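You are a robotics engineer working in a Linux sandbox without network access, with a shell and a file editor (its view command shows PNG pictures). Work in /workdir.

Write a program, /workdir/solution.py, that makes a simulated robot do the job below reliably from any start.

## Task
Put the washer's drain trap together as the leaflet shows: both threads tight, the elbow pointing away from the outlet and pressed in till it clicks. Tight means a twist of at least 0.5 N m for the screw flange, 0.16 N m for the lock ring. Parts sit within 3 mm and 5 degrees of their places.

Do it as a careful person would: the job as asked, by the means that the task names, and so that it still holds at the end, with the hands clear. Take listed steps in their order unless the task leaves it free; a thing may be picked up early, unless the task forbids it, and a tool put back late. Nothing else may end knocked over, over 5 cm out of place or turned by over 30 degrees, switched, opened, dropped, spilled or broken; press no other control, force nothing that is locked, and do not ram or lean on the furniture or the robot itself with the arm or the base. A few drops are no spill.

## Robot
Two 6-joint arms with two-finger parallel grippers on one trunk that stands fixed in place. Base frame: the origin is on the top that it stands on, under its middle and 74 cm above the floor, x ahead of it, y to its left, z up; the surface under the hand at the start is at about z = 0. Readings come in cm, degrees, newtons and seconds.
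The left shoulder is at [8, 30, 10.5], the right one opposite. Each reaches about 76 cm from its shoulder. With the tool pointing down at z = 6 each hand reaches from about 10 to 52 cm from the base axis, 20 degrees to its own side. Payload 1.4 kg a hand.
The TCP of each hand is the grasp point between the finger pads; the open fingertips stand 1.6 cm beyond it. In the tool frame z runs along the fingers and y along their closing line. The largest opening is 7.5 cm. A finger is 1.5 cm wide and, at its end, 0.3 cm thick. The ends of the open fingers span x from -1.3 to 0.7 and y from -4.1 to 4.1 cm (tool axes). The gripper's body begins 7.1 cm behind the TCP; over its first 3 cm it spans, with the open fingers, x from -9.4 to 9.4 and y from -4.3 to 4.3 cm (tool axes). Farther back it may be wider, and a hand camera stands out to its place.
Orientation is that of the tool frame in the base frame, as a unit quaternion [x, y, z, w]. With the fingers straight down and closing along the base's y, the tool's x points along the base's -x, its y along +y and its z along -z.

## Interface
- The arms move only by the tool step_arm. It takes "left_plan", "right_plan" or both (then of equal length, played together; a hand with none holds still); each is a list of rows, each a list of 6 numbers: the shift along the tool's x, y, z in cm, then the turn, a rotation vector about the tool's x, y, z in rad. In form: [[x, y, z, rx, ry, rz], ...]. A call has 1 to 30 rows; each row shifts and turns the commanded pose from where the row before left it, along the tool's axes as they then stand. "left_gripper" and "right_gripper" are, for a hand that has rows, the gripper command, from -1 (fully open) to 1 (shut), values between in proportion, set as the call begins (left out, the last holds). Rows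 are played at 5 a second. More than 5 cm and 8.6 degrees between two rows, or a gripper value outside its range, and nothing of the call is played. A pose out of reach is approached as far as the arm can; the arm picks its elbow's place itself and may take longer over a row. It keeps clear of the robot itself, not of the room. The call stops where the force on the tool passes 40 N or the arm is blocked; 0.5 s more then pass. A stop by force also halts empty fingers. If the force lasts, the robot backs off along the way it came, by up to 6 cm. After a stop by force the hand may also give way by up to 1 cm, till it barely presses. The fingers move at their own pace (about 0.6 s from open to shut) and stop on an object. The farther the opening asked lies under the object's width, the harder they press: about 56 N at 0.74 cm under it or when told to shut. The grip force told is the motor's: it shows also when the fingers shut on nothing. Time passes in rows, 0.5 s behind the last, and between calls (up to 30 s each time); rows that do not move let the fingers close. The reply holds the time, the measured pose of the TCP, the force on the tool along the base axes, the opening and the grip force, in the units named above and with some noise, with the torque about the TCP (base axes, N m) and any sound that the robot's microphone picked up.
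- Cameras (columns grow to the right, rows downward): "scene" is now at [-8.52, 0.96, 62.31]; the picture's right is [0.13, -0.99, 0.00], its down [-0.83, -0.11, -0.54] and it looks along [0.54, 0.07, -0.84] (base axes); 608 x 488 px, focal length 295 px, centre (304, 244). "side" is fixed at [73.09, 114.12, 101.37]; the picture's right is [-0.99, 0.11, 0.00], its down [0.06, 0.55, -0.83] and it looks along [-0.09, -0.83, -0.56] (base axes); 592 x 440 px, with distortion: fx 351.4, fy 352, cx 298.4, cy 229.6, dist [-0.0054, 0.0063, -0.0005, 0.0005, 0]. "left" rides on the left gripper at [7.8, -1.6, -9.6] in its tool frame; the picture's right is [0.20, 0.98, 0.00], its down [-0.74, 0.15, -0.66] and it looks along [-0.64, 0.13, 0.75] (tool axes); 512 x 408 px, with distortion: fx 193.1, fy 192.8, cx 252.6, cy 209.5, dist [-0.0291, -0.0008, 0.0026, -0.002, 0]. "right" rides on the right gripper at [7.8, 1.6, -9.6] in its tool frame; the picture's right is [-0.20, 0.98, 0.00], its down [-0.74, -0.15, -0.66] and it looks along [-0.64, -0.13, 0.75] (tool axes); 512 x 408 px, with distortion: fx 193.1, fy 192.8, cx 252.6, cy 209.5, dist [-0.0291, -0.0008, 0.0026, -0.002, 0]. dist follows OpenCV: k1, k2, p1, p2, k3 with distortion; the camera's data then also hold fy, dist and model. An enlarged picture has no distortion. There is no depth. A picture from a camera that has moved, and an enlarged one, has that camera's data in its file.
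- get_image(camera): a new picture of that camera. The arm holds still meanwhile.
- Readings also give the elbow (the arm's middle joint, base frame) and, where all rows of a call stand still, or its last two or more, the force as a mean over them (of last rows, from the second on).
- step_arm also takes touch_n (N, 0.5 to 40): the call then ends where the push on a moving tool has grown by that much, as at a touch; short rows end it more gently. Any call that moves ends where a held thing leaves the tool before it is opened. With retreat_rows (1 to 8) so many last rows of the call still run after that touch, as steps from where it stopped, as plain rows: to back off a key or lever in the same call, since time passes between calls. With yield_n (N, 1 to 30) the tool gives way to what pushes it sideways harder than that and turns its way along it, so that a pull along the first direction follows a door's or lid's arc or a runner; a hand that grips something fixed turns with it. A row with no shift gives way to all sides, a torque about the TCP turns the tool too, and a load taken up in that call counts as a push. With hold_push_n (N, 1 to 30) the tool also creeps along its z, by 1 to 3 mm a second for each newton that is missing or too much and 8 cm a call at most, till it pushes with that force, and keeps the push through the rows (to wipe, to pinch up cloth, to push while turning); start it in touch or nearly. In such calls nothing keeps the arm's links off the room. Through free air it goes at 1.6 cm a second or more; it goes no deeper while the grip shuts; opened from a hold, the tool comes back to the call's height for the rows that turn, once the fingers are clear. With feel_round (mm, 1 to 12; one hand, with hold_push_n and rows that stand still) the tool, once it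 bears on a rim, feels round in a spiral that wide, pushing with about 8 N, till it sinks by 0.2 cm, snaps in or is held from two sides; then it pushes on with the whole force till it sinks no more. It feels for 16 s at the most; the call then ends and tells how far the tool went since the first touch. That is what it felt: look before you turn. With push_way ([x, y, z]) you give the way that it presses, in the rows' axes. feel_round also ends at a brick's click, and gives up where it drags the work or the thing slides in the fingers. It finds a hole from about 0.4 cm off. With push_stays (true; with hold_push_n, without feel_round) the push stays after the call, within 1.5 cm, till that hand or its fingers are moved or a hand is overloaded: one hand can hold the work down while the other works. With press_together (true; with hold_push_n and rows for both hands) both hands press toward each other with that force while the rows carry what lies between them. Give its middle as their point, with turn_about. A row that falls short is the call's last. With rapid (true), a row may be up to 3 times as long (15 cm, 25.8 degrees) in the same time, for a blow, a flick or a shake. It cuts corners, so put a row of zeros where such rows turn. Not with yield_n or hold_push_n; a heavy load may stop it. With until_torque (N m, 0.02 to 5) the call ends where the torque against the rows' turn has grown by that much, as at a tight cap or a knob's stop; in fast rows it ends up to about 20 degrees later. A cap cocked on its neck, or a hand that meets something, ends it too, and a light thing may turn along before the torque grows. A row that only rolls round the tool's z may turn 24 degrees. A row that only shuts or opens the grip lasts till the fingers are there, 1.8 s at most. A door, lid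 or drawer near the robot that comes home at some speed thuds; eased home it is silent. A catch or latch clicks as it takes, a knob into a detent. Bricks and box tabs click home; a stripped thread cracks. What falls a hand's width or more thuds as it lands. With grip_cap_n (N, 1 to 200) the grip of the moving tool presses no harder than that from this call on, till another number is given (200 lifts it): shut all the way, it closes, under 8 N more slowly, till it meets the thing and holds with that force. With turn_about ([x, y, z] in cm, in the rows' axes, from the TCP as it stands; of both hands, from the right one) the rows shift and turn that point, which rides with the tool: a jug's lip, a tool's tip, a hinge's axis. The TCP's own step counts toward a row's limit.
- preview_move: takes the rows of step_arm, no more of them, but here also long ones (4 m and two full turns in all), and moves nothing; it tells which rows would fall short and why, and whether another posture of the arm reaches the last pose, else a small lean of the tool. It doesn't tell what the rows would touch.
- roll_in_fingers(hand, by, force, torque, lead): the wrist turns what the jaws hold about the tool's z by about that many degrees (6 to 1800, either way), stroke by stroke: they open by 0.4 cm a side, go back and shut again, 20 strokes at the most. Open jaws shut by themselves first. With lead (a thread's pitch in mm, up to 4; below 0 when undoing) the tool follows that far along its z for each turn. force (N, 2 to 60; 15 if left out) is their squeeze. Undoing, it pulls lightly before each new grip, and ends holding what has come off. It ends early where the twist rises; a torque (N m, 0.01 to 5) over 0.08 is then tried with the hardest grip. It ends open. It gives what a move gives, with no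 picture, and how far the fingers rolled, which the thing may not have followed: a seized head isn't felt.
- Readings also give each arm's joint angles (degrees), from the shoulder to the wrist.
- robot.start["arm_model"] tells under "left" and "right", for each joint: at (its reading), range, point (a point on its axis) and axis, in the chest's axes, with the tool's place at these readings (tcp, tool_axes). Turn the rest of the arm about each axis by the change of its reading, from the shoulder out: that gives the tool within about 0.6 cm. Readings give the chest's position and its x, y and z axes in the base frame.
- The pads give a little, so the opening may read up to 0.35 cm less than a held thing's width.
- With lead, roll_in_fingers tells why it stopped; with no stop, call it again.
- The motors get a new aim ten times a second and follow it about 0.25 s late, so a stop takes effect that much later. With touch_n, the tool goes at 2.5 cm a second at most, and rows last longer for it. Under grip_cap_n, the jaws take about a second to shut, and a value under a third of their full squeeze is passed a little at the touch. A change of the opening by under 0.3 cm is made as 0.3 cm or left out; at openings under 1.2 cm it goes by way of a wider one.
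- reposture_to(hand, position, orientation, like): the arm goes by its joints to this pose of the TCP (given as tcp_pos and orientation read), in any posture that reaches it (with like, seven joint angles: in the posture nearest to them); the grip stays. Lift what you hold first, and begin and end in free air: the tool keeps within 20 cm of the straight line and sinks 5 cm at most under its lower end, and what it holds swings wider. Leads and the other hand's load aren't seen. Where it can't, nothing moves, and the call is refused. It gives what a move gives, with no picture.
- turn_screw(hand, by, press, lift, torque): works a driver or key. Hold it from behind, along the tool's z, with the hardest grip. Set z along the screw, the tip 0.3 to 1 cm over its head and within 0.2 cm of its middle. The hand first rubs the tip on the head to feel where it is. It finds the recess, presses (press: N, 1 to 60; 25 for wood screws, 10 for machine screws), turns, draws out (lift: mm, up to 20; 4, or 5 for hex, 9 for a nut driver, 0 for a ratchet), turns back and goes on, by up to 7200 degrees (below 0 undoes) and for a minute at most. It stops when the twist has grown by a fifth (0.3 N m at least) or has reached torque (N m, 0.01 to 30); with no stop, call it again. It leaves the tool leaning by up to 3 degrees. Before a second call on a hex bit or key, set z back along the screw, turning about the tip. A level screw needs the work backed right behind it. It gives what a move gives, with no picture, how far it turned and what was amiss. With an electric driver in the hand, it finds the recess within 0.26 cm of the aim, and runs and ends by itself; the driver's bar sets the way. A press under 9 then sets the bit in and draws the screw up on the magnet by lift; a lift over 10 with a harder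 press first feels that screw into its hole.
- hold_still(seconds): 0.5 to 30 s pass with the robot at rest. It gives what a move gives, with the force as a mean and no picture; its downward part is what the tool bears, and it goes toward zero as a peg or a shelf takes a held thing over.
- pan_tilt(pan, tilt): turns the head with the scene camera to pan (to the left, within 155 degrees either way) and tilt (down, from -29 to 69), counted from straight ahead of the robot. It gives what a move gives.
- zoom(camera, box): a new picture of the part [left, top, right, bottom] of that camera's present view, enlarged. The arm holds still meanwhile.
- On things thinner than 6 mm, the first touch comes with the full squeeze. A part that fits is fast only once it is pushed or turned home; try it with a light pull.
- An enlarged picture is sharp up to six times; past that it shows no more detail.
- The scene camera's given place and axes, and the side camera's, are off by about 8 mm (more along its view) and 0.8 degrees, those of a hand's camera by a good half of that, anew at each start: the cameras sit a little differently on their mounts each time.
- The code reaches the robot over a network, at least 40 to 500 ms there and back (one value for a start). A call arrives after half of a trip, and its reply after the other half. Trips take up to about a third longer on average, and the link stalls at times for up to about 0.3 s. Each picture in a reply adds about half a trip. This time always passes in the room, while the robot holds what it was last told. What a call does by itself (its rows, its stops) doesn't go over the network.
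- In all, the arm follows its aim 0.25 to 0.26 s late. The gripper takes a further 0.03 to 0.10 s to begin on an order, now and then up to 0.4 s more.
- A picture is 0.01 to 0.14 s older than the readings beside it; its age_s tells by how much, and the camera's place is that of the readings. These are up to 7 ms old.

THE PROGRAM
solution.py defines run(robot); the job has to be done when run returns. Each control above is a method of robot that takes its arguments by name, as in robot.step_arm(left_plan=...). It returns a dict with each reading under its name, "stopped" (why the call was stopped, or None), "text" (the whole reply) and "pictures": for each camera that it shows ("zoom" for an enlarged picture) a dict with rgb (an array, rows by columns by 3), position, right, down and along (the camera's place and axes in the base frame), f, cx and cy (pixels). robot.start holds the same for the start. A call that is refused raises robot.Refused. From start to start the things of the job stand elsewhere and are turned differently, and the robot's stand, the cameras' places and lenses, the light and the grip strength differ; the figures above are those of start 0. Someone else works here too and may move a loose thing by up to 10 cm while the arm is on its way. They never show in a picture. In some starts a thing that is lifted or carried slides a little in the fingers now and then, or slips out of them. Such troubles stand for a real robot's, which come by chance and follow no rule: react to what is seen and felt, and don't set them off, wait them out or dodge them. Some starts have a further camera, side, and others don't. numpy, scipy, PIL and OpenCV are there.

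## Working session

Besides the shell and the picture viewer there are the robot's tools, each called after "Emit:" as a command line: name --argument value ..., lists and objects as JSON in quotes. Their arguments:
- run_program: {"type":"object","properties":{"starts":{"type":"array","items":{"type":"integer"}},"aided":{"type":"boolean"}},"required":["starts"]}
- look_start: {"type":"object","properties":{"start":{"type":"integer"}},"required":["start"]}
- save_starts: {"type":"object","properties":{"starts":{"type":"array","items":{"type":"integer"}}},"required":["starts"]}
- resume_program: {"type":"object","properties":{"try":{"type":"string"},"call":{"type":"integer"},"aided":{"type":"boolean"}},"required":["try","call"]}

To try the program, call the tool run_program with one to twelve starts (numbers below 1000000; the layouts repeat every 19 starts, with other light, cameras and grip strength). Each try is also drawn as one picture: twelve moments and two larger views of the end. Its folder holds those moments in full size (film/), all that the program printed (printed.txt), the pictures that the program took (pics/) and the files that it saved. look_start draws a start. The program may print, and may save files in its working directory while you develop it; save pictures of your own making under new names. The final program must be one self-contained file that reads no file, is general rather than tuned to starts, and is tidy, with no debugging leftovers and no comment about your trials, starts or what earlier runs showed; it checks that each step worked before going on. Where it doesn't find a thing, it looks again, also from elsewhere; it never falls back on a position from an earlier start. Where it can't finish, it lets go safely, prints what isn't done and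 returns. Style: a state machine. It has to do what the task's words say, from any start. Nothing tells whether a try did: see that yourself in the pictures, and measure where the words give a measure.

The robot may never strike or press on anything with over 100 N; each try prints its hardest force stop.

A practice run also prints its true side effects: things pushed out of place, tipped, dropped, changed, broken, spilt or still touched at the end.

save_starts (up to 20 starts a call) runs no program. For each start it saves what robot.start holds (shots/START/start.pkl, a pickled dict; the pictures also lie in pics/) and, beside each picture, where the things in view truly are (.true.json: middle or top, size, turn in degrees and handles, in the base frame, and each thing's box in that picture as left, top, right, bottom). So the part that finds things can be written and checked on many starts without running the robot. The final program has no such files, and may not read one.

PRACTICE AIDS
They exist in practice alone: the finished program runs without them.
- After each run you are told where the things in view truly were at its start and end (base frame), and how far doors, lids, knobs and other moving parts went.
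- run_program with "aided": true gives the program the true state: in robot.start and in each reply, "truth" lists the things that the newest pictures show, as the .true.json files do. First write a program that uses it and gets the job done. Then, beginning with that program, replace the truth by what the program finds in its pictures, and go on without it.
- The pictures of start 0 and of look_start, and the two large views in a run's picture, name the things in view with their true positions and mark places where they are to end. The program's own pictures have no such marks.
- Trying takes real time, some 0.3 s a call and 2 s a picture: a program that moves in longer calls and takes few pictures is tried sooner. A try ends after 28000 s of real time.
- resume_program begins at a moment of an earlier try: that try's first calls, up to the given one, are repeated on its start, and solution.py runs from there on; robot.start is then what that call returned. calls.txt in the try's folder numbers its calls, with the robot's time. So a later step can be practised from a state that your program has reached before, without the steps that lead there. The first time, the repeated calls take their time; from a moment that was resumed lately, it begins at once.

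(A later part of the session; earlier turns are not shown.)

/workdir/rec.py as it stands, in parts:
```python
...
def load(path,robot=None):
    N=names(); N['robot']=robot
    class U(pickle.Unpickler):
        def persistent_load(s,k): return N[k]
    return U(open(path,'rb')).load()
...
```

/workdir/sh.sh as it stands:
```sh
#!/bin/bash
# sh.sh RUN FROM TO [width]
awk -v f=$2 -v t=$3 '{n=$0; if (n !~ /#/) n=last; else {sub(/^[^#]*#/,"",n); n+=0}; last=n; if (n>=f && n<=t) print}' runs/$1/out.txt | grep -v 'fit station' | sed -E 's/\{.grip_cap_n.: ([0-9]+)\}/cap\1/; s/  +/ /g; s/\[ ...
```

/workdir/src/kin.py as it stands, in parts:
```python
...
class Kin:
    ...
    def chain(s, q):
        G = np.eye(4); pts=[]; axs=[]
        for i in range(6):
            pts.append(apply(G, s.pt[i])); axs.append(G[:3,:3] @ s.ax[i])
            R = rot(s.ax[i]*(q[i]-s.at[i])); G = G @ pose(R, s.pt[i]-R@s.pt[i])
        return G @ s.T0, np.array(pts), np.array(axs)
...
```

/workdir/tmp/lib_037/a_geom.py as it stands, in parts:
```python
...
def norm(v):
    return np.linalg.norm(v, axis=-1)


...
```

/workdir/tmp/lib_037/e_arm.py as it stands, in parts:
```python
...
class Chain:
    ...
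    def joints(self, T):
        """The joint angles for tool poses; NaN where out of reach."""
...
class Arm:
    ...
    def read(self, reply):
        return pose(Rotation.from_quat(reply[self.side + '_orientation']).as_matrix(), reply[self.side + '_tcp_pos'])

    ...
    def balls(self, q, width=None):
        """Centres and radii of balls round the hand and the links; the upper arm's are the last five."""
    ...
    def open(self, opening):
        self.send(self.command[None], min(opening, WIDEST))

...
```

```bash
cd /workdir && cat lib/a_geom.py | head -120; sed -n 1,192p lib/b_solids.py
```

```text
import re
from contextlib import suppress
from dataclasses import dataclass
from itertools import compress, product

import cv2
import numpy as np
from numpy.lib.stride_tricks import sliding_window_view
from scipy.optimize import least_squares
from scipy.spatial import ConvexHull
from scipy.spatial.transform import Rotation

# Lengths are in cm, angles in rad, poses are 4 x 4 matrices.
DEG = np.pi / 180
X, Y, Z = np.eye(3)


# ---------------------------------------------------------------------------------------------------------- geometry

def norm(v):
    return np.linalg.norm(v, axis=-1)


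def unit(v):
    v = np.asarray(v, float)
    return v / np.maximum(norm(v), 1e-12)[..., None]


def rot(vector):
    return Rotation.from_rotvec(vector).as_matrix()


def turn(axis, angle):
    """Rotation(s) about axis 0, 1 or 2."""
    angle = np.asarray(angle, float)
    i, j = (axis + 1) % 3, (axis + 2) % 3
    R = np.zeros(angle.shape + (3, 3))
    R[..., axis, axis] = 1
    R[..., i, i] = R[..., j, j] = np.cos(angle)
    R[..., j, i] = np.sin(angle)
    R[..., i, j] = -np.sin(angle)
    return R


def pose(R=np.eye(3), p=(0, 0, 0)):
    T = np.zeros(np.broadcast_shapes(R.shape[:-2], np.shape(p)[:-1]) + (4, 4))
    T[..., :3, :3], T[..., :3, 3], T[..., 3, 3] = R, p, 1
    return T


def shift(x=0., y=0., z=0.):
    return pose(p=np.stack(np.broadcast_arrays(x, y, z), -1))


def spin(angle):
    return pose(turn(2, angle))


def inv(T):
    return np.linalg.inv(T)


def apply(T, points):
    """Points moved by a pose; a stack of poses gives a stack of results."""
    moved = np.asarray(points) @ np.swapaxes(T[..., :3, :3], -1, -2)
    return moved + (T[..., None, :3, 3] if np.ndim(points) > 1 else T[..., :3, 3])


def nudge(T, twist, pivot):
    """The pose shifted by twist[:3] and turned by twist[3:] about a point of the outer frame."""
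    R = rot(twist[3:])
    return pose(R, pivot + twist[:3] - R @ pivot) @ T


def twist_to(A, B, pivot):
    """The twist that nudges pose A to pose B."""
    M = B @ inv(A)
    return np.concatenate([apply(M, pivot) - pivot, Rotation.from_matrix(M[..., :3, :3]).as_rotvec()], -1)


def from_twist(twist):
    return pose(rot(twist[3:]), twist[:3])


def between(A, B, count, pivot):
    """Poses from just after A to B; the pivot, a point that rides along, goes straight."""
    about = apply(A, pivot)
    twist = twist_to(A, B, about)
    return np.array([nudge(A, twist * (k + 1) / count, about) for k in range(count)])


def spread(shifts, turns, axes=np.eye(3)):
    """Covariance of a twist from its deviations along and about the given axes."""
    R = np.kron(np.eye(2), axes)
    return R @ np.diag(np.r_[np.ones(3) * shifts, np.ones(3) * turns] ** 2) @ R.T


def tilt_of(T):
    return np.arccos(np.clip(T[2, 2], -1, 1))


def heading_of(v):
    return np.arctan2(v[..., 1], v[..., 0])


def wrap(angle):
    return (angle + np.pi) % (2 * np.pi) - np.pi


def levelled(T):
    """The rotation of a pose, tipped the shortest way until its z is upright."""
    return rot(unit(np.cross(T[:3, 2], Z)) * tilt_of(T)) @ T[:3, :3]


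def midpoints(count):
    return (np.arange(count) + .5) / count
from a_geom import *


# ------------------------------------------------------------------------------------------------------------ solids
# Each solid gives edges(eye): points, tangents, normals and weights of the lines that show in a picture;
# hits(eye, points): the share of the way to each point at which a ray meets it; gap(points): signed distances;
# and skin: points on its surface.

class Lathe:
    """A turned body. Profile rows are (r, z, mark); a corner with a negative mark shows only as a contour."""

    def __init__(self, profile):
        profile = np.array(profile, float)
        self.a, self.b, self.mark = profile[:, :2], np.roll(profile[:, :2], -1, 0), profile[:, 2]
        self.normal = unit(self.b - self.a)[:, ::-1] * [1, -1]
        self.length = norm(self.b - self.a)
        section = [a + t * (b - a) for a, b, n in zip(self.a, self.b, self.length)
                   for t in np.arange(0, 1, 1 / np.ceil(n / 1.2))]
        self.skin = self.revolve(np.array(section), 20)

    @staticmethod
    def revolve(section, count):
        return (turn(2, midpoints(count) * 2 * np.pi)[:, :, ::2] @ section.T).transpose(2, 0, 1).reshape(-1, 3)

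    def circles(self, eye):
        count, marked = 56, self.mark != 0
        after, before = self.normal[marked], np.roll(self.normal, 1, 0)[marked]
        points = self.revolve(self.a[marked], count)
        faces = [((eye - points) * self.revolve(n, count)).sum(1) > 0 for n in (after, before)]
        mark = np.repeat(self.mark[marked], count)
        weights = np.where(faces[0] != faces[1], np.abs(mark), np.maximum(mark, 0) * faces[0])
        return (points, unit(np.cross(Z, points)), self.revolve(unit(after + before), count),
                weights * 2 * np.pi * norm(points[:, :2]) / count)

    def flanks(self, eye, side):
        count, outer = 7, self.normal[:, 0] > .3
        at = (self.a[outer, None] + midpoints(count)[:, None] * (self.b - self.a)[outer, None]).reshape(-1, 2)
        n = np.repeat(self.normal[outer], count, 0)
        cos = (at[:, 0] - n[:, 1] * (eye[2] - at[:, 1]) / n[:, 0]) / max(norm(eye[:2]), 1e-6)
        out = turn(2, heading_of(eye) + side * np.arccos(np.clip(cos, -1, 1)))[:, :, 0]
        return (at[:, :1] * out + at[:, 1:] * Z, n[:, :1] * Z - n[:, 1:] * out, n[:, :1] * out + n[:, 1:] * Z,
                np.repeat(self.length[outer] / count, count) * (np.abs(cos) < 1))

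    def edges(self, eye):
        return join([self.circles(eye), self.flanks(eye, 1), self.flanks(eye, -1)])

    def hits(self, eye, points):
        ray = points - eye
        (r0, z0), (dr, dz) = self.a.T, (self.b - self.a).T
        dz = np.where(np.abs(dz) < 1e-3, 1e-3, dz)
        radius, growth = r0 + dr / dz * (eye[2] - z0), ray[:, 2:] * dr / dz
        a = (ray[:, :2] ** 2).sum(1)[:, None] - growth ** 2 + 1e-12
        b = (ray[:, :2] @ eye[:2])[:, None] - radius * growth
        square = b * b - a * (eye[:2] @ eye[:2] - radius ** 2)
        t = (-b + np.array([-1, 1])[:, None, None] * np.sqrt(np.abs(square))) / a
        along = (eye[2] + t * ray[:, 2:] - z0) / dz
        return np.where((square > 0) & (along >= 0) & (along <= 1) & (t > 0), t, np.inf).min((0, 2))

    def gap(self, points):
        p, side = np.c_[norm(points[:, :2]), points[:, 2]][:, None] - self.a, self.b - self.a
        t = np.clip((p * side).sum(2) / self.length ** 2, 0, 1)
        crossed = ((p[..., 1] > 0) != (p[..., 1] > side[:, 1])) & ((p * self.normal).sum(2) * side[:, 1] < 0)
        return norm(p - t[..., None] * side).min(1) * np.where(crossed.sum(1) % 2, -1, 1)


class Hull:
    """A convex body; lines are pairs of corners whose edge shows."""

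    def __init__(self, corners, lines=(), mark=1.):
        self.skin = np.array(corners, float)
        self.planes = np.unique(ConvexHull(self.skin).equations.round(6), axis=0)
        points, tangents, weights = [np.zeros((0, 3))], [np.zeros((0, 3))], [[]]
        for a, b in (self.skin[list(line)] for line in lines):
            count = int(np.clip(norm(b - a) * 2, 10, 40))
            points.append(a + midpoints(count)[:, None] * (b - a))
            tangents.append(np.tile(unit(b - a), (count, 1)))
            weights.append(np.full(count, mark * norm(b - a) / count))
        points = np.concatenate(points)
        normals = unit((self.heights(points) > -.02) @ self.planes[:, :3])
        self.lines = points, np.concatenate(tangents), normals, np.concatenate(weights)

    def heights(self, points):
        return points @ self.planes[:, :3].T + self.planes[:, 3]

    def edges(self, eye):
        return self.lines

    def hits(self, eye, points):
        rate = (points - eye) @ self.planes[:, :3].T + 1e-12
        t = -self.heights(eye) / rate
        near, far = np.where(rate < 0, t, -np.inf).max(1), np.where(rate > 0, t, np.inf).min(1)
        return np.where((near < far) & (near > 0), near, np.inf)

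    def gap(self, points):
        return self.heights(points).max(1)


def block(xs, ys, zs, mark=0.):
    """A box whose top edges show."""
    corners = [(x, y, z) for z in zs for y in ys for x in xs]
    return Hull(corners, [(4, 5), (5, 7), (7, 6), (6, 4)] if mark else (), mark)


class Bend:
    """A quarter turn of round tube about a centre, from direction u to direction v."""

    def __init__(self, centre, u, v, radius, tube):
        angle = midpoints(12)[:, None] * np.pi / 2
        self.out, self.tangent = np.cos(angle) * u + np.sin(angle) * v, np.cos(angle) * v - np.sin(angle) * u
        self.spine, self.radius, self.tube = centre + radius * self.out, radius, tube
        across = np.cross(u, v)
        self.skin = np.concatenate([self.spine + tube * (np.cos(a) * self.out + np.sin(a) * across)
                                    for a in np.arange(-2, 3) * np.pi / 4])

    def edges(self, eye):
        sight = eye - self.spine
        sight -= self.tangent * (sight * self.tangent).sum(1)[:, None]
        cos, sight = np.minimum(self.tube / norm(sight), 1)[:, None], unit(sight)
        lines = []
        for side in (1, -1):
            n = cos * sight + side * np.sqrt(1 - cos ** 2) * np.cross(self.tangent, sight)
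            length = np.maximum(self.radius + self.tube * (n * self.out).sum(1), 0) * np.pi / 2 / len(n)
            lines.append((self.spine + self.tube * n, self.tangent, n, length))
        return join(lines)

    def hits(self, eye, points):
        centres, ray = self.spine - eye, points - eye
        a, b = (ray * ray).sum(1)[:, None], ray @ centres.T
        square = b * b - a * ((centres ** 2).sum(1) - self.tube ** 2)
        return np.where((square > 0) & (b > 0), (b - np.sqrt(np.abs(square))) / a, np.inf).min(1)

    def gap(self, points):
        return norm(points[:, None] - self.spine).min(1) - self.tube


class Placed:
    """A solid or a shape at a pose."""

    def __init__(self, shape, place):
        self.shape, self.place, self.back, self.skin = shape, place, inv(place), apply(place, shape.skin)

    def edges(self, eye):
        points, tangents, normals, weights = self.shape.edges(apply(self.back, eye))
        R = self.place[:3, :3]
        return apply(self.place, points), tangents @ R.T, normals @ R.T, weights

    def hits(self, eye, points):
        return self.shape.hits(apply(self.back, eye), apply(self.back, points))

    def gap(self, points):
        return self.shape.gap(apply(self.back, points))


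def join(pieces):
    return [np.concatenate(column) for column in zip(*pieces)]


def bounding_ball(points):
    centre = (points.min(0) + points.max(0)) / 2
    return centre, norm(points - centre).max() * 1.02


class Shape:
    """Solids that move as one. The tint names its colour; of a plain shape only the contour shows."""

    def __init__(self, *solids, tint=None, plain=False):
        self.solids, self.tint, self.plain = solids, tint, plain
        self.balls = [bounding_ball(solid.skin) for solid in solids]
        self.skin = np.concatenate([solid.skin for solid in solids])
        self.centre, self.radius = bounding_ball(self.skin)

    def edges(self, eye):
        return join([solid.edges(eye) for solid in self.solids])

    def hits(self, eye, points):
        rays, first = unit(points - eye), np.full(len(points), np.inf)
        for solid, (centre, radius) in zip(self.solids, self.balls):
            near = (rays @ (centre - eye)) ** 2 > norm(centre - eye) ** 2 - radius ** 2
            if near.any():
                first[near] = np.minimum(first[near], solid.hits(eye, points[near]))
        return first

    def gap(self, points, within=7.):
        """Distances to the shape; those above `within` are only lower bounds."""
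        least = np.full(len(points), np.inf)
        for solid, (centre, radius) in zip(self.solids, self.balls):
            gap = norm(points - centre) - radius
            near = gap < np.minimum(least, within)
            if near.any():
                gap[near] = solid.gap(points[near])
            least = np.minimum(least, gap)
        return least
```

```bash
cd /workdir && cat > tmp/meet2.py <<'E'
import sys; sys.path[:0]=['/workdir/lib','/workdir']
import os; os.environ['OMP_NUM_THREADS']='1'
from h_job import *
import rec,pickle
np.set_printoptions(suppress=True,linewidth=200,precision=1)
class R: start=pickle.load(open('tmp/start20.pkl','rb'))
arms={s:Arm(R,s) for s in ('left','right')}
D=pickle.load(open('tmp/meet.pkl','rb')); last=None
for s,i,side,m,r in D:
    if not m: continue
    if last==(s,side,m) and i-li<30: continue
    last=(s,side,m); li=i
    a=arms[side]; b=arms['right' if side=='left' else 'left']
    for x in (a,b): x.reply=r; x.q=x.chain.joints(x.read(r))
    c,rad=a.balls(a.q); n=len(c)
    g=POLE.gap(c,50)-rad; k=g.argmin()
    txt='pole %.1f ball%d %s'%(g[k],k-n,c[k])
    for nm,x in (('own',a),('oth',b)):
        g=(PEDESTAL.gap(c-x.base*[1,1,0],50)-rad)[:-5]; k=g.argmin(); txt+=' | %s %.1f ball%d %s'%(nm,g[k],k-n,c[k])
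    oc,orad=b.balls(b.q); d=norm(c[:,None]-oc)-rad[:,None]-orad; j,k=np.unravel_index(d.argmin(),d.shape)
    txt+=' | arm %.1f %d/%d'%(d.min(),j-n,k-len(oc))
    d=norm(c[:-12,None]-c[-5:])-rad[:-12,None]-rad[-5:]; txt+=' self %.1f'%d.min()
    print(s,i,side[0],m[-9:],(a.q/DEG).round(),txt)
E
python tmp/meet2.py
```

```text
21 200 l the other [-67.  14.  59.  87. -37. -88.] pole 8.0 ball-7 [16.9  4.8 42.1] | own 20.2 ball-10 [11.1 18.1 37.7] | oth 18.4 ball-15 [15.8 -9.7 25.1] | arm 5.8 -27/-8 self 18.7
22 335 l the robot [-107.  -24.  136.   85.  -32.   66.] pole 7.2 ball-24 [ 5.2 15.1  7.4] | own 0.5 ball-28 [ 7.  22.7  9.4] | oth 30.5 ball-6 [ 1.8 16.1 25.3] | arm 33.7 -6/-1 self -0.3
22 337 l the robot [-107.  -25.  136.   86.  -32.   66.] pole 7.2 ball-24 [ 5.2 15.1  7.6] | own 0.4 ball-28 [ 7.  22.7  9.6] | oth 30.5 ball-6 [ 1.8 16.1 25.4] | arm 33.7 -6/-1 self -0.4
22 347 l the robot [-107.  -20.  136.   84.  -32.   68.] pole 6.5 ball-6 [ 1.5 15.1 24.4] | own 0.6 ball-23 [ 4.8 22.6  7.4] | oth 29.5 ball-6 [ 1.5 15.1 24.4] | arm 32.9 -6/-1 self 0.0
22 368 l the robot [-105.  -17.  124.   95.  -29.   72.] pole 3.8 ball-6 [ 1.4 12.4 28.4] | own 2.1 ball-23 [ 4.2 21.2 12. ] | oth 26.8 ball-6 [ 1.4 12.4 28.4] | arm 29.6 -6/-1 self 1.1
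22 401 l the robot [-105.  -18.  125.   95.  -30.   72.] pole 4.1 ball-6 [ 1.5 12.7 28.3] | own 2.0 ball-23 [ 4.5 21.2 11.8] | oth 27.1 ball-6 [ 1.5 12.7 28.3] | arm 29.9 -6/-1 self 1.0
22 432 l the robot [-98. -22. 124.  96. -26.  76.] pole 5.1 ball-6 [ 3.6 13.4 30. ] | own 1.8 ball-23 [ 4.9 21.4 13. ] | oth 27.8 ball-6 [ 3.6 13.4 30. ] | arm 31.0 -6/-1 self 1.2
22 462 l the robot [-102.  -19.  123.   98.  -31.   71.] pole 4.0 ball-6 [ 2.2 12.5 29.6] | own 1.6 ball-23 [ 4.9 21.6 13.1] | oth 26.9 ball-6 [ 2.2 12.5 29.6] | arm 29.8 -6/-1 self 1.0
22 497 l the robot [-104.  -19.  125.   95.  -31.   72.] pole 4.1 ball-6 [ 1.8 12.7 28.5] | own 2.1 ball-23 [ 4.9 21.1 12. ] | oth 27.1 ball-6 [ 1.8 12.7 28.5] | arm 30.0 -6/-1 self 1.1
22 531 l the robot [-103.  -18.  125.   95.  -30.   71.] pole 4.0 ball-6 [ 1.9 12.5 28.3] | own 2.0 ball-23 [ 4.6 21.2 11.8] | oth 26.9 ball-6 [ 1.9 12.5 28.3] | arm 29.8 -6/-1 self 1.0
22 563 l the robot [-103.  -18.  126.   93.  -30.   71.] pole 3.9 ball-6 [ 2.  12.4 27.9] | own 2.2 ball-23 [ 4.8 20.9 11.3] | oth 26.8 ball-6 [ 2.  12.4 27.9] | arm 29.8 -6/-1 self 1.2
22 594 l the robot [-102.  -20.  123.   98.  -30.   69.] pole 4.2 ball-6 [ 2.2 12.8 29.8] | own 1.5 ball-23 [ 4.7 21.7 13.2] | oth 27.2 ball-6 [ 2.2 12.8 29.8] | arm 30.1 -6/-1 self 1.0
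22 626 l the robot [-103.  -16.  124.   95.  -30.   72.] pole 3.3 ball-6 [ 1.8 11.9 28.1] | own 2.0 ball-23 [ 4.7 21.2 11.9] | oth 26.3 ball-6 [ 1.8 11.9 28.1] | arm 29.2 -6/-1 self 1.1
22 657 l the robot [-103.  -19.  122.   99.  -30.   71.] pole 3.9 ball-6 [ 2.  12.4 29.7] | own 1.5 ball-23 [ 4.7 21.7 13.3] | oth 26.8 ball-6 [ 2.  12.4 29.7] | arm 29.7 -6/-1 self 1.0
22 690 l the robot [-102.  -17.  127.   91.  -31.   72.] pole 4.0 ball-6 [ 2.2 12.5 27.1] | own 2.0 ball-23 [ 4.9 21.1 10.6] | oth 26.9 ball-6 [ 2.2 12.5 27.1] | arm 30.0 -6/-1 self 1.0
22 723 l the robot [-103.  -18.  124.   96.  -30.   72.] pole 3.8 ball-6 [ 1.9 12.4 28.7] | own 1.9 ball-23 [ 4.7 21.3 12.4] | oth 26.8 ball-6 [ 1.9 12.4 28.7] | arm 29.6 -6/-1 self 1.1
26 185 r the other [71. 11. 69. 82. 44. 78.] pole 6.1 ball-7 [14.9 -4.6 40. ] | own 18.2 ball-66 [26.3 -0.5 19.3] | oth 17.4 ball-81 [27.8  6.6 18.6] | arm 4.6 -24/-8 self 19.3
27 192 r the robot [  1. -41. 123.  89. -22. -76.] pole 19.3 ball-5 [  8.  -30.   10.5] | own 0.8 ball-39 [ 13.  -28.7  15.4] | oth 39.0 ball-24 [ 14.3 -21.4  18.5] | arm 45.4 -24/-3 self 0.8
27 244 r the robot [  5. -41. 122.  90. -19. -76.] pole 19.2 ball-5 [  8.  -29.8  10.5] | own 0.7 ball-45 [ 13.1 -28.1  14.2] | oth 38.9 ball-24 [ 13.7 -21.3  18.7] | arm 45.1 -24/-3 self 0.8
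27 274 r the robot [  1. -43. 125.  87. -22. -68.] pole 19.3 ball-5 [  8.  -30.   10.5] | own 0.5 ball-39 [ 12.7 -28.   15.1] | oth 38.6 ball-24 [ 15.  -21.   18.4] | arm 45.2 -24/-3 self 0.7
27 304 r the robot [ 28. -41. 128.  84.  27.  83.] pole 13.4 ball-15 [ 13.5 -16.2  13.3] | own 1.1 ball-38 [ 13.6 -27.8  13.4] | oth 33.2 ball-15 [ 13.5 -16.2  13.3] | arm 40.0 -15/-4 self 0.7
28 280 l the other [-7. -5. 75. 84. 30. 84.] pole 19.2 ball-5 [ 8.  29.8 10.5] | own 19.9 ball-10 [10.4 29.5 38.5] | oth 49.9 ball-23 [33.1 18.1 32.2] | arm 4.7 -52/-24 self 19.0
28 380 r the other [  83.   38.   57.   63.   -7. -104.] pole -0.0 ball-9 [ 9.4 -1.9 30.5] | own 19.9 ball-10 [ 8.8 -6.9 30.9] | oth 0.6 ball-40 [ 9.5 23.7 12.9] | arm 1.2 -23/-4 self 21.4
28 410 r the other [  83.   37.   57.   64.   -6. -102.] pole 0.0 ball-9 [ 9.3 -2.4 31. ] | own 19.9 ball-10 [ 8.7 -7.4 31.4] | oth 0.8 ball-40 [ 9.7 23.6 13.8] | arm 1.2 -23/-4 self 21.3
28 441 r the other [  83.   36.   57.   64.   -6. -103.] pole 0.1 ball-9 [ 9.3 -2.4 31.1] | own 19.9 ball-10 [ 8.7 -7.4 31.4] | oth 0.9 ball-40 [ 9.7 23.4 13.9] | arm 1.4 -23/-4 self 21.3
28 476 r the other [  83.   37.   58.   62.   -7. -102.] pole 0.2 ball-9 [ 9.5 -2.1 30.6] | own 19.9 ball-10 [ 8.9 -7.1 31. ] | oth 0.6 ball-23 [ 6.7 22.6 14.6] | arm 1.3 -23/-4 self 21.5
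28 506 r the other [  83.   38.   57.   64.   -7. -102.] pole -0.0 ball-9 [ 9.3 -2.  30.7] | own 19.9 ball-10 [ 8.7 -7.  31.1] | oth 0.6 ball-40 [ 9.6 23.8 13.3] | arm 1.0 -23/-4 self 21.3
28 537 r the other [  81.   39.   56.   64.  -12. -104.] pole 0.8 ball-9 [10.2 -1.7 30.3] | own 20.0 ball-10 [ 9.5 -6.7 30.7] | oth 0.7 ball-23 [ 7.1 22.7 14.9] | arm 1.3 -23/-4 self 21.4
28 567 r the other [  83.   37.   57.   64.   -7. -103.] pole 0.2 ball-9 [ 9.5 -2.2 30.9] | own 19.9 ball-10 [ 8.8 -7.2 31.2] | oth 0.9 ball-40 [ 9.7 23.5 13.6] | arm 1.3 -23/-4 self 21.3
28 602 r the other [  83.   37.   57.   64.   -7. -104.] pole 0.1 ball-9 [ 9.4 -2.4 31. ] | own 19.9 ball-10 [ 8.8 -7.4 31.4] | oth 0.8 ball-40 [ 9.6 23.5 13.7] | arm 1.4 -23/-4 self 21.4
28 635 r the other [  83.   36.   58.   64.   -7. -103.] pole 0.3 ball-9 [ 9.5 -2.6 31.2] | own 19.8 ball-10 [ 8.9 -7.6 31.5] | oth 1.2 ball-40 [ 9.7 23.2 13.9] | arm 1.7 -23/-4 self 21.4
28 681 r the other [  83.   36.   57.   63.   -6. -102.] pole 0.0 ball-9 [ 9.3 -2.5 31.1] | own 19.9 ball-10 [ 8.7 -7.5 31.4] | oth 0.8 ball-40 [ 9.6 23.5 13.9] | arm 1.3 -23/-4 self 21.4
28 715 r the other [  83.   37.   58.   64.   -7. -104.] pole 0.1 ball-9 [ 9.4 -2.3 30.8] | own 19.9 ball-10 [ 8.8 -7.3 31.2] | oth 1.0 ball-40 [ 9.7 23.4 13.3] | arm 1.5 -23/-4 self 21.4
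28 749 r the other [  83.   37.   58.   63.   -6. -104.] pole 0.1 ball-9 [ 9.4 -2.4 31. ] | own 19.9 ball-10 [ 8.8 -7.4 31.3] | oth 0.9 ball-40 [ 9.7 23.4 13.6] | arm 1.5 -23/-4 self 21.4
31 427 r the robot [ 78.  54.  33.  72. -20. -67.] pole 2.7 ball-10 [12.  -2.3 26.4] | own 21.0 ball-9 [13.1  2.6 26.6] | oth 0.3 ball-21 [11.4 25.4 14.4] | arm 1.1 -23/-5 self 20.5
31 432 r the other [ 78.  54.  33.  72. -20. -66.] pole 2.6 ball-10 [11.9 -2.3 26.3] | own 21.0 ball-9 [13.   2.7 26.6] | oth 0.1 ball-21 [11.2 25.4 14.4] | arm 0.9 -23/-5 self 20.5
32 540 l the robot [-82.  43.  41.  74.   2.  12.] pole 0.6 ball-9 [10.2  0.3 31.1] | own 20.9 ball-10 [ 9.5  5.3 30.5] | oth 1.9 ball-40 [  9.1 -22.3  15. ] | arm 0.8 -23/-4 self 17.0
32 599 l the robot [-82.  42.  41.  74.   4.  11.] pole 0.6 ball-9 [10.2  0.5 31.2] | own 20.9 ball-10 [ 9.5  5.4 30.6] | oth 2.0 ball-40 [  8.9 -22.2  15.2] | arm 0.8 -23/-4 self 16.9
32 629 l the robot [-79.  42.  52.  62.  10.  11.] pole 2.1 ball-9 [11.6  0.9 29.5] | own 20.3 ball-10 [10.7  5.8 29.9] | oth 0.3 ball-23 [ 10.5 -24.6  14.7] | arm 1.8 -23/-4 self 20.5
34 245 l the other [-21.  12.  61.  83.  34.  90.] pole 18.7 ball-5 [ 7.9 29.3 10.5] | own 20.2 ball-10 [17.3 25.7 37.9] | oth 28.1 ball-52 [39.4  9.6 25.1] | arm 6.2 -47/-29 self 19.1
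34 353 l the robot [-36. -29. 127.  59.  -3.  -5.] pole 15.8 ball-44 [18.1 15.3 10.8] | own 0.7 ball-15 [10.9 23.5 12.6] | oth 29.4 ball-23 [23.8 11.8 15.6] | arm 39.6 -23/-4 self 0.0
34 383 l the robot [-37. -29. 127.  59.  -2.  -5.] pole 15.6 ball-44 [18.  15.2 10.7] | own 0.6 ball-15 [10.8 23.4 12.4] | oth 29.3 ball-23 [23.6 11.7 15.6] | arm 39.4 -23/-4 self -0.1
34 415 l the robot [-36. -28. 127.  57.  -2.  -4.] pole 15.7 ball-44 [18.4 14.9 10.6] | own 1.1 ball-15 [11.2 23.2 12.1] | oth 29.1 ball-23 [24.  11.5 15.4] | arm 39.4 -23/-4 self 0.3
34 445 l the robot [-37. -28. 128.  57.  -2.  -5.] pole 15.5 ball-38 [17.6 15.2 11.9] | own 1.1 ball-15 [11.  23.  11.9] | oth 29.0 ball-23 [23.9 11.4 15.1] | arm 39.3 -23/-5 self 0.2
34 476 l the robot [-37. -29. 127.  59.  -2.  -4.] pole 15.6 ball-44 [18.  15.1 10.7] | own 0.7 ball-15 [10.9 23.4 12.4] | oth 29.2 ball-23 [23.6 11.6 15.6] | arm 39.4 -23/-4 self 0.0
34 506 l the robot [-37. -29. 128.  57.  -2.  -5.] pole 15.4 ball-38 [17.4 15.3 11.9] | own 0.9 ball-15 [10.8 23.1 11.9] | oth 29.1 ball-23 [23.7 11.5 15.1] | arm 39.2 -23/-5 self 0.1
34 536 l the robot [-37. -28. 127.  59.  -2.  -5.] pole 15.5 ball-44 [18.  15.1 10.6] | own 0.8 ball-15 [10.8 23.3 12.4] | oth 29.2 ball-23 [23.7 11.6 15.3] | arm 39.4 -23/-4 self 0.1
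34 569 l the robot [-37. -29. 128.  58.  -2.  -5.] pole 15.5 ball-44 [18.1 15.1 10.4] | own 0.8 ball-15 [10.8 23.2 12.1] | oth 29.2 ball-23 [23.7 11.6 15.2] | arm 39.4 -23/-4 self 0.0
34 600 l the robot [-37. -29. 128.  58.  -2.  -5.] pole 15.4 ball-44 [18.  15.1 10.4] | own 0.7 ball-15 [10.7 23.2 12.1] | oth 29.3 ball-23 [23.6 11.7 15.3] | arm 39.4 -23/-4 self -0.0
34 631 l the robot [-36. -29. 127.  58.  -2.  -4.] pole 15.7 ball-44 [18.1 15.2 10.7] | own 0.7 ball-15 [10.9 23.4 12.3] | oth 29.3 ball-23 [23.7 11.7 15.5] | arm 39.4 -23/-4 self 0.0
34 661 l the robot [-37. -29. 127.  59.  -2.  -4.] pole 15.7 ball-44 [18.1 15.1 10.9] | own 0.8 ball-15 [10.9 23.3 12.6] | oth 29.2 ball-23 [23.7 11.6 15.7] | arm 39.3 -23/-4 self 0.1
34 692 l the robot [-37. -28. 128.  57.  -2.  -5.] pole 15.5 ball-38 [17.7 15.3 11.8] | own 1.0 ball-15 [11.1 23.1 11.8] | oth 29.1 ball-23 [23.9 11.5 15. ] | arm 39.3 -23/-5 self 0.2
34 723 l the robot [-37. -28. 128.  57.  -2.  -5.] pole 15.5 ball-38 [17.6 15.4 11.9] | own 0.9 ball-15 [11.  23.2 12. ] | oth 29.1 ball-23 [23.8 11.5 15.1] | arm 39.3 -23/-5 self 0.1
```

```bash
cd /workdir && grep -n "^== .*bush" runs/037_start23/out.txt | head -30 | cut -c1-60 | tr '\n' ';'; echo; ./sh.sh 037_start23 560 690 200 | grep -v " n1 tool" | head -120
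```

```text
775:== #614 bush pick cpu110 wall2024 t1063;802:== #638 bush carry cpu112 wall2056 t1097;811:== #645 bush align cpu113 wall2074 t1108;819:== #650 bush insert cpu115 wall2087 t1115;832:== #657 bush align cpu118 wall2122 t1126;838:== #660 bush insert cpu120 wall2128 t1128;851:== #667 bush align cpu123 wall2168 t1140;857:== #670 bush insert cpu125 wall2174 t1141;870:== #677 bush align cpu128 wall2213 t1153;884:== #686 bush insert cpu132 wall2235 t1164;897:== #693 bush align cpu135 wall2270 t1174;911:== #702 bush insert cpu138 wall2290 t1185;924:== #709 bush set_down cpu141 wall2323 t1196;932:== #716 bush find_again cpu142 wall2340 t1211;939:== #721 bush pick cpu144 wall2350 t1219;949:== #726 bush recover cpu145 wall2361 t1230;953:== #729 bush find_again cpu145 wall2364 t1235;960:== #734 bush pick cpu147 wall2373 t1242;970:== #739 bush recover cpu148 wall2383 t1252;974:== #742 bush find_again cpu149 wall2387 t1258;981:== #747 bush pick cpu150 wall2396 t1265;991:== #752 bush recover cpu152 wall2405 t1275;995:== #755 bush find_again cpu152 wall2409 t1280;1002:== #760 bush pick cpu154 wall2418 t1288;1012:== #765 bush recover cpu155 wall2428 t1299;1016:== #768 bush find_again cpu155 wall2432 t1304;1023:== #773 bush pick cpu157 wall2440 t1310;1033:== #778 bush recover cpu158 wall2449 t1319;1037:== #781 bush find_again cpu158 wall2453 t1324;1044:== #786 bush pick cpu160 wall2461 t1332;
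 #563 l n4 open0.0 cap25 tool(-0.79 0.01 15.40 t147.8@6 y8) w5.87 g23 F[3.9 -5.4 4.8] M[0. 0.04 -0.01] 
 #565 l n38 {'until_torque': 0.3} tool(0.14 0.63 15.31 t147.7@-106 y-105) w5.85 g22 F[-6.8 3.2 0.3] M[0.21 0.28 0.14] 
 #567 l n1 open7.5 tool(0.11 0.51 15.33 t147.4@-107 y-106) w7.50 g0 F[-0.1 -0.9 0.3] M[-0.02 0. -0.01] 
== #567 lockring screw cpu108 wall1679 t940
 #568 l n13 tool(-0.72 -0.26 15.76 t148.0@4 y3) w7.50 g0 F[-2.9 8.3 -3.7] M[-0.06 0.01 -0.07] 
 #572 l n4 open0.0 cap25 tool(-0.70 -0.02 15.47 t147.9@6 y7) w5.88 g21 F[-4.4 9.7 -0.2] M[-0.13 -0.04 -0.03] 
 #574 l n38 {'until_torque': 0.3} tool(0.13 0.59 15.35 t147.6@-106 y-106) w5.87 g23 F[-6.5 3.9 0.2] M[0.14 0.24 0.11] 
 #576 l n1 open7.5 tool(0.16 0.47 15.41 t147.4@-107 y-107) w7.46 g0 F[0.3 0.4 0.1] M[0. 0. -0.02] 
== #576 lockring screw cpu108 wall1743 t965
 #577 l n13 tool(-0.83 0.05 15.62 t148.1@5 y5) w7.46 g0 F[-4.1 9.2 -5.1] M[-0.06 0.05 -0.1 ] 
 #579 l n4 open0.0 cap25 tool(-0.77 -0.02 15.47 t148.1@6 y6) w5.92 g23 F[-0.6 1.5 0.6] M[-0.03 0.01 -0.02] 
 #581 l n38 {'until_torque': 0.3} tool(0.16 0.64 15.37 t148.0@-107 y-107) w5.92 g23 F[-6.8 4.1 0. ] M[0.17 0.25 0.09] 
 #583 l n1 open7.5 tool(0.03 0.75 15.10 t148.2@-108 y-109) w7.50 g0 F[5.3 -3.9 3.6] M[0.05 0.05 -0.05] 
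== #583 lockring screw cpu108 wall1799 t986
 #584 l n13 tool(-0.82 -0.02 15.58 t148.2@4 y4) w7.50 g0 F[-4.7 9.9 -4.1] M[-0.05 0.03 -0.06] 
 #586 l n4 open0.0 cap25 tool(-0.80 0.02 15.16 t148.3@6 y7) w5.80 g17 F[-3.6 10. -0.3] M[-0.36 -0.02 -0.08] 
 #588 l n38 {'until_torque': 0.3} tool(0.12 0.68 15.10 t148.2@-106 y-106) w5.80 g23 F[-7.7 6.1 -0.5] M[-0.02 0.2 0.1 ] 
 #590 l n1 open7.5 tool(0.17 0.61 15.14 t148.1@-107 y-106) w7.50 g0 F[2.8 -3. 2.6] M[0.01 0.03 0.01] 
== #590 lockring screw cpu109 wall1871 t1008
 #591 l n13 tool(-0.85 -0.06 15.52 t148.1@4 y4) w7.50 g0 F[-4. 8.6 -4.2] M[-0.05 0.02 -0.1 ] 
 #595 l n4 open0.0 cap25 tool(-0.73 0.02 14.95 t147.7@7 y8) w5.93 g22 F[4.9 -7.6 4.5] M[-0.18 0.13 -0.09] 
 #597 l n38 {'until_torque': 0.3} tool(0.12 0.60 14.79 t147.6@-106 y-106) w5.93 g20 F[-7. 4. -0.1] M[0.18 0.24 0.12] 
 #599 l n1 open7.5 tool(0.16 0.57 14.83 t147.5@-107 y-106) w7.50 g0 F[0.2 0.3 -0.3] M[0.02 0.01 0.01] 
== #599 lockring screw cpu109 wall1937 t1031
 #600 l n13 tool(-0.81 0.02 15.48 t148.1@4 y4) w7.50 g0 F[-3.9 8.5 -4.3] M[-0.04 0.03 -0.08] 
 #602 l n4 open0.0 cap25 tool(-0.66 -0.02 15.35 t147.8@6 y7) w5.87 g23 F[0.4 0.7 0.5] M[-0.11 0.04 -0.01] 
 #604 l n38 {'until_torque': 0.3} tool(0.05 0.43 15.27 t148.3@-102 y-102) w5.85 g23 F[6.9 -4. 6.2] M[0.14 0.25 -0.31] stopped in row 8 (left hand): the torque grew by the amount asked; the commanded p
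== #604 lockring tighten cpu109 wall1987 t1050
 #605 l n3 tool(0.10 0.50 15.26 t148.3@-102 y-102) w5.85 g23 F[3. -1.4 2.8] M[0.1 0.09 -0.06] 
 #606 l n3 tool(0.08 0.51 15.26 t148.4@-102 y-102) w5.85 g23 F[-3.8 2.9 -2.3] M[-0.05 0.06 0.07] 
 #607 l n3 tool(0.01 0.52 15.24 t148.3@-102 y-103) w5.85 g23 F[-6.8 4.8 -4.1] M[-0.01 0.08 0.23] 
 #608 l n3 tool(0.07 0.56 15.24 t148.6@-103 y-104) w5.85 g22 F[-9.7 5. -5.5] M[-0.14 -0.22 0.57] 
 #610 l n1 open7.5 tool(0.10 0.53 15.28 t148.5@-103 y-104) w7.50 g0 F[-0.9 -0.1 -0.2] M[0.01 0.02 -0.02] 
== #610 lockring withdraw cpu109 wall2017 t1058
 #611 l n8 tool(1.14 3.59 18.36 t148.8@-101 y-101) w7.50 g0 F[-5.1 2.8 -4.1] M[0.02 -0.06 0.08] 
== #611 lockring check cpu109 wall2019 t1060
 #612 r n11 tool(-13.84 0.44 21.45 t122.9@11 y72) w4.56 g0 F[1. 0.4 3.4] M[-0.08 0.06 0.09] 
 #614 fit lock ring v2 s0.50 e51 sh0.98 (0.02 0.06 13.01 t0.5@-34 y2) c[0.03 0.05 14.71] TRUE [-0.1 0. 14.7] t0 y4.0
== #614 lockring next_part cpu110 wall2024 t1063
== #614 bush pick cpu110 wall2024 t1063
 #616 l n21 tool(-13.06 44.06 29.62 t134.2@20 y20) w7.50 g0 F[0.4 -1.5 3.2] M[-0.05 0.06 -0.07] 
 #617 r n14 tool(-11.87 8.22 19.35 t144.4@40 y33) w4.56 g0 F[-2.5 -3.7 -3.6] M[0. -0.01 -0.07] 
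 #618 r n6 tool(-17.21 11.09 13.04 t159.8@77 y74) w4.56 g0 F[-0.5 -3.3 -2.2] M[0. -0.01 -0.07] 
 #619 fit bush v1 s0.38 e25 sh1.00 (-14.88 11.49 1.08 t0.2@70 y0) c[-14.88 11.5 2.18] TRUE [-15.1 11.2 2. ] t0 y67.0
 #619 fit bush v1 s0.38 e25 sh1.00 (-14.89 11.49 1.09 t0.2@32 y0) c[-14.88 11.5 2.19] TRUE [-15.1 11.2 2. ] t0 y67.0
 #620 r n6 open2.6 tool(-16.66 11.35 7.37 t158.4@80 y79) w2.57 g0 F[-1.8 1.1 3.6] M[-0.05 -0.02 -0.04] 
 #621 fit bush v1 s0.34 e15 sh1.00 (-14.90 11.54 1.11 t0.3@-41 y0) c[-14.9 11.54 2.21] TRUE [-15.1 11.2 2. ] t0 y67.0
 #621 fit bush v1 s0.34 e15 sh1.00 (-14.90 11.54 1.12 t0.3@-40 y0) c[-14.9 11.54 2.22] TRUE [-15.1 11.2 2. ] t0 y67.0
 #622 r n3 tool(-16.50 11.68 6.16 t157.4@79 y78) w2.57 g0 F[-0.4 0.1 2.8] M[-0.13 -0.04 0.01] 
 #629 r n4 tool(-16.44 11.64 4.83 t157.3@80 y79) w2.57 g0 F[-0.3 -0.5 2.3] M[-0.05 0.05 0.04] 
 #636 r n4 open0.0 cap12 tool(-16.76 11.27 4.18 t158.5@79 y79) w0.88 g22 F[-0.8 -2.3 -0.6] M[0.02 0.02 0.01] 
 #637 r n6 tool(-16.61 11.52 7.32 t158.6@79 y79) w0.88 g22 F[-0.2 0.8 -2.4] M[0.09 -0.01 -0.06] 
 #638 fit bush v1 s0.44 e28 sh0.82 (-14.77 11.53 4.25 t1.7@-147 y0) c[-14.79 11.51 5.35] TRUE [-15. 11.2 5.3] t2 y60.0
 #638 fit bush v1 s0.44 e28 sh0.82 (-14.77 11.52 4.25 t1.8@-150 y0) c[-14.8 11.5 5.35] TRUE [-15. 11.2 5.3] t2 y60.0
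== #638 bush carry cpu112 wall2056 t1097
 #639 r n4 tool(-14.80 14.63 12.05 t151.5@73 y66) w0.88 g21 F[0.3 0.4 -2.3] M[0.05 0.01 0.07] 
 #640 r n11 tool(-1.08 3.74 23.08 t152.0@44 y43) w0.88 g21 F[-4.6 -4.1 -3.9] M[0.05 -0.06 0.07] 
 #641 r n2 tool(-1.08 1.52 21.67 t159.2@42 y43) w0.88 g22 F[-4.3 -3. -5.3] M[-0.02 -0.08 0.03] 
 #642 fit bush v1 s0.49 e35 sh0.82 (0.23 0.28 18.51 t0.7@175 y-40) c[0.22 0.28 19.61] TRUE [0. 0.2 19.6] t0 y20.0
 #643 l n14 tool(-2.37 13.15 23.22 t110.9@-79 y-169) w7.50 g0 F[0.9 1.6 2.3] M[0.09 0.03 0.05] 
 #645 fit bush v2 s0.47 e32 sh0.82 (0.05 0.16 18.44 t0.3@-154 y-40) c[0.05 0.16 19.54] TRUE [-0.1 0.2 19.6] t0 y20.0
== #645 bush align cpu113 wall2074 t1108
 #646 r n5 tool(-1.03 1.56 19.96 t159.7@42 y44) w0.88 g21 F[4.4 4.9 3.3] M[-0.08 0.06 -0.06] 
 #647 r n5 tool(-1.13 1.39 19.86 t160.2@41 y43) w0.88 g21 F[3.5 4.4 3.5] M[-0.05 0.01 -0.11] 
 #648 r n5 tool(-1.21 1.28 19.91 t160.1@42 y44) w0.88 g21 F[4.5 4.3 3.9] M[-0.07 0. -0.07] 
 #650 fit bush v2 s0.40 e24 sh0.82 (0.09 0.04 16.78 t0.2@147 y-40) c[0.08 0.04 17.88] TRUE [0. 0.1 17.9] t0 y20.0
 #650 fit bush v2 s0.40 e24 sh0.82 (0.09 0.04 16.78 t0.3@146 y-40) c[0.08 0.04 17.88] TRUE [0. 0.1 17.9] t0 y20.0
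== #650 bush insert cpu115 wall2087 t1115
 #651 r n4 tool(-1.05 1.38 19.52 t158.8@42 y43) w0.88 g20 F[1.7 2.3 6.6] M[-0.06 0. -0.03] 
 #653 fit bush v2 s0.36 e18 sh0.82 (0.30 0.20 16.30 t1.3@-159 y-40) c[0.28 0.19 17.4 ] TRUE [0.2 0.2 17.4] t1 y20.0
 #653 fit bush v2 s0.36 e18 sh0.82 (0.30 0.20 16.30 t1.3@-159 y-40) c[0.28 0.19 17.4 ] TRUE [0.2 0.2 17.4] t1 y20.0
 #654 r n5 tool(-1.07 1.36 19.51 t157.7@41 y43) w0.88 g21 F[2.6 2.5 6.7] M[-0.09 -0.01 -0.08] 
 #656 fit bush v2 s0.35 e15 sh0.82 (0.31 0.22 16.28 t2.4@-151 y-40) c[0.27 0.2 17.38] TRUE [0.2 0.2 17.4] t2 y20.0
 #656 fit bush v2 s0.35 e15 sh0.82 (0.32 0.22 16.28 t2.5@-151 y-40) c[0.27 0.2 17.37] TRUE [0.2 0.2 17.4] t2 y20.0
 #657 r n3 tool(-0.86 1.55 20.94 t157.2@41 y43) w0.88 g21 F[-4.4 -3.6 -4.9] M[0.04 -0.02 -0.04] 
PRINT Setback: the bush caught on its way in.
== #657 bush align cpu118 wall2122 t1126
 #658 r n5 tool(-1.30 1.24 20.38 t159.6@42 y44) w0.88 g22 F[3.8 4.6 3.2] M[-0.03 -0.01 -0.05] 
 #660 fit bush v2 s0.42 e27 sh0.82 (0.00 0.06 17.17 t0.5@-152 y-40) c[-0.01 0.05 18.27] TRUE [-0.1 0.1 18.3] t1 y20.0
 #660 fit bush v2 s0.43 e28 sh0.81 (0.00 0.06 17.18 t0.9@-155 y-36) c[-0.01 0.05 18.28] TRUE [-0.1 0.1 18.3] t1 y20.0
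== #660 bush insert cpu120 wall2128 t1128
 #661 r n6 tool(-1.17 1.31 19.49 t158.5@42 y44) w0.88 g21 F[3.1 2.5 5. ] M[-0.07 0.01 -0.05] 
 #663 fit bush v2 s0.36 e16 sh0.82 (0.16 0.17 16.25 t1.8@-151 y-40) c[0.13 0.15 17.35] TRUE [0.1 0.2 17.4] t2 y20.0
 #663 fit bush v2 s0.36 e16 sh0.82 (0.16 0.17 16.24 t1.8@-153 y-39) c[0.13 0.15 17.34] TRUE [0.1 0.2 17.4] t2 y20.0
 #664 r n5 tool(-1.16 1.31 19.52 t158.3@42 y43) w0.88 g21 F[0.3 0.6 10.2] M[-0.13 -0.13 -0.1 ] 
 #666 fit bush v2 s0.36 e17 sh0.82 (0.15 0.16 16.22 t1.7@-154 y-40) c[0.12 0.15 17.32] TRUE [0.1 0.2 17.4] t2 y20.0
 #666 fit bush v2 s0.36 e17 sh0.82 (0.16 0.16 16.22 t1.7@-155 y-40) c[0.13 0.15 17.32] TRUE [0.1 0.2 17.4] t2 y20.0
 #667 r n3 tool(-1.02 1.43 21.13 t157.5@42 y43) w0.88 g21 F[-5.3 -3.3 -5.2] M[0.01 -0.03 -0.09] 
PRINT Setback: the bush caught on its way in.
== #667 bush align cpu123 wall2168 t1140
 #668 r n5 tool(-1.21 1.09 20.16 t160.2@43 y46) w0.88 g22 F[5.3 5.2 3.7] M[-0.05 0.01 -0.04] 
 #670 fit bush v2 s0.41 e25 sh0.82 (0.07 -0.12 16.92 t0.3@-178 y-40) c[0.07 -0.12 18.02] TRUE [0. -0.1 18.1] t0 y20.0
 #670 fit bush v2 s0.42 e26 sh0.83 (0.07 -0.13 16.93 t0.6@-168 y-37) c[0.06 -0.13 18.03] TRUE [0. -0.1 18.1] t0 y20.0
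== #670 bush insert cpu125 wall2174 t1141
 #671 r n5 tool(-1.08 1.15 19.47 t159.2@42 y45) w0.88 g21 F[2.1 3.1 5.9] M[-0.08 -0.02 -0.05] 
 #673 fit bush v2 s0.37 e19 sh0.82 (0.21 -0.02 16.23 t1.2@-153 y-40) c[0.19 -0.03 17.33] TRUE [0.1 0. 17.4] t1 y20.0
 #673 fit bush v2 s0.37 e19 sh0.82 (0.21 -0.02 16.23 t1.2@-153 y-39) c[0.19 -0.03 17.33] TRUE [0.1 0. 17.4] t1 y20.0
 #674 r n5 tool(-1.13 1.19 19.42 t158.7@43 y46) w0.88 g21 F[1.1 1.7 8.6] M[-0.19 -0.16 -0.08] 
 #676 fit bush v2 s0.37 e18 sh0.81 (0.18 0.01 16.17 t2.0@-164 y-40) c[0.14 0. 17.27] TRUE [0.1 0.1 17.3] t2 y20.0
 #676 fit bush v2 s0.37 e19 sh0.81 (0.18 0.01 16.17 t2.0@-168 y-40) c[0.15 0. 17.27] TRUE [0.1 0.1 17.3] t2 y20.0
 #677 r n3 tool(-1.01 1.34 20.96 t157.8@43 y46) w0.88 g22 F[-5. -3.4 -5.6] M[0.05 -0.06 -0.06] 
PRINT Setback: the bush caught on its way in.
== #677 bush align cpu128 wall2213 t1153
 #678 r n5 tool(-1.19 1.20 19.95 t160.5@45 y51) w0.88 g22 F[4.8 4.2 3.1] M[-0.08 0.05 -0.08] 
 #679 r n5 tool(-1.10 1.30 20.11 t160.4@45 y51) w0.88 g22 F[4.6 4.5 4. ] M[-0.06 0.06 -0.1 ] 
 #681 fit bush v2 s0.42 e27 sh0.81 (0.19 0.15 16.97 t0.6@-174 y-40) c[0.17 0.14 18.07] TRUE [0.1 0.2 18.1] t1 y20.0
 #681 fit bush v2 s0.43 e29 sh0.82 (0.17 0.13 16.99 t1.0@-178 y-36) c[0.16 0.13 18.09] TRUE [0.1 0.2 18.1] t1 y20.0
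 #682 r n5 tool(-1.04 1.34 20.27 t160.3@47 y53) w0.88 g22 F[4.3 4.5 4.2] M[-0.09 0.02 -0.05] 
 #683 r n5 tool(-1.20 1.21 19.91 t161.0@47 y54) w0.88 g21 F[4.8 4.7 3.7] M[-0.09 0.06 -0.1 ] 
 #684 r n5 tool(-1.21 1.20 20.14 t160.6@46 y53) w0.88 g22 F[5. 4.1 4.2] M[-0.09 0.03 -0.07] 
 #686 fit bush v2 s0.44 e30 sh0.81 (0.06 0.05 16.95 t0.3@-116 y-40) c[0.06 0.05 18.05] TRUE [0. 0.1 18.1] t0 y20.0
 #686 fit bush v2 s0.45 e30 sh0.81 (0.06 0.05 16.95 t0.3@-131 y-42) c[0.06 0.05 18.05] TRUE [0. 0.1 18.1] t0 y20.0
== #686 bush insert cpu132 wall2235 t1164
 #687 r n5 tool(-1.13 1.26 19.44 t159.2@46 y52) w0.88 g22 F[2.6 1.8 6. ] M[-0.02 0.01 -0.06] 
 #689 fit bush v2 s0.39 e22 sh0.81 (0.15 0.12 16.20 t1.5@-133 y-40) c[0.13 0.09 17.3 ] TRUE [0.1 0.1 17.3] t2 y20.0
 #689 fit bush v2 s0.39 e21 sh0.81 (0.15 0.12 16.20 t1.5@-133 y-40) c[0.13 0.09 17.3 ] TRUE [0.1 0.1 17.3] t2 y20.0
 #690 r n4 tool(-1.25 1.36 19.52 t159.1@45 y49) w0.88 g22 F[-0.3 -0.4 8. ] M[-0.05 -0.04 -0.07] 
```

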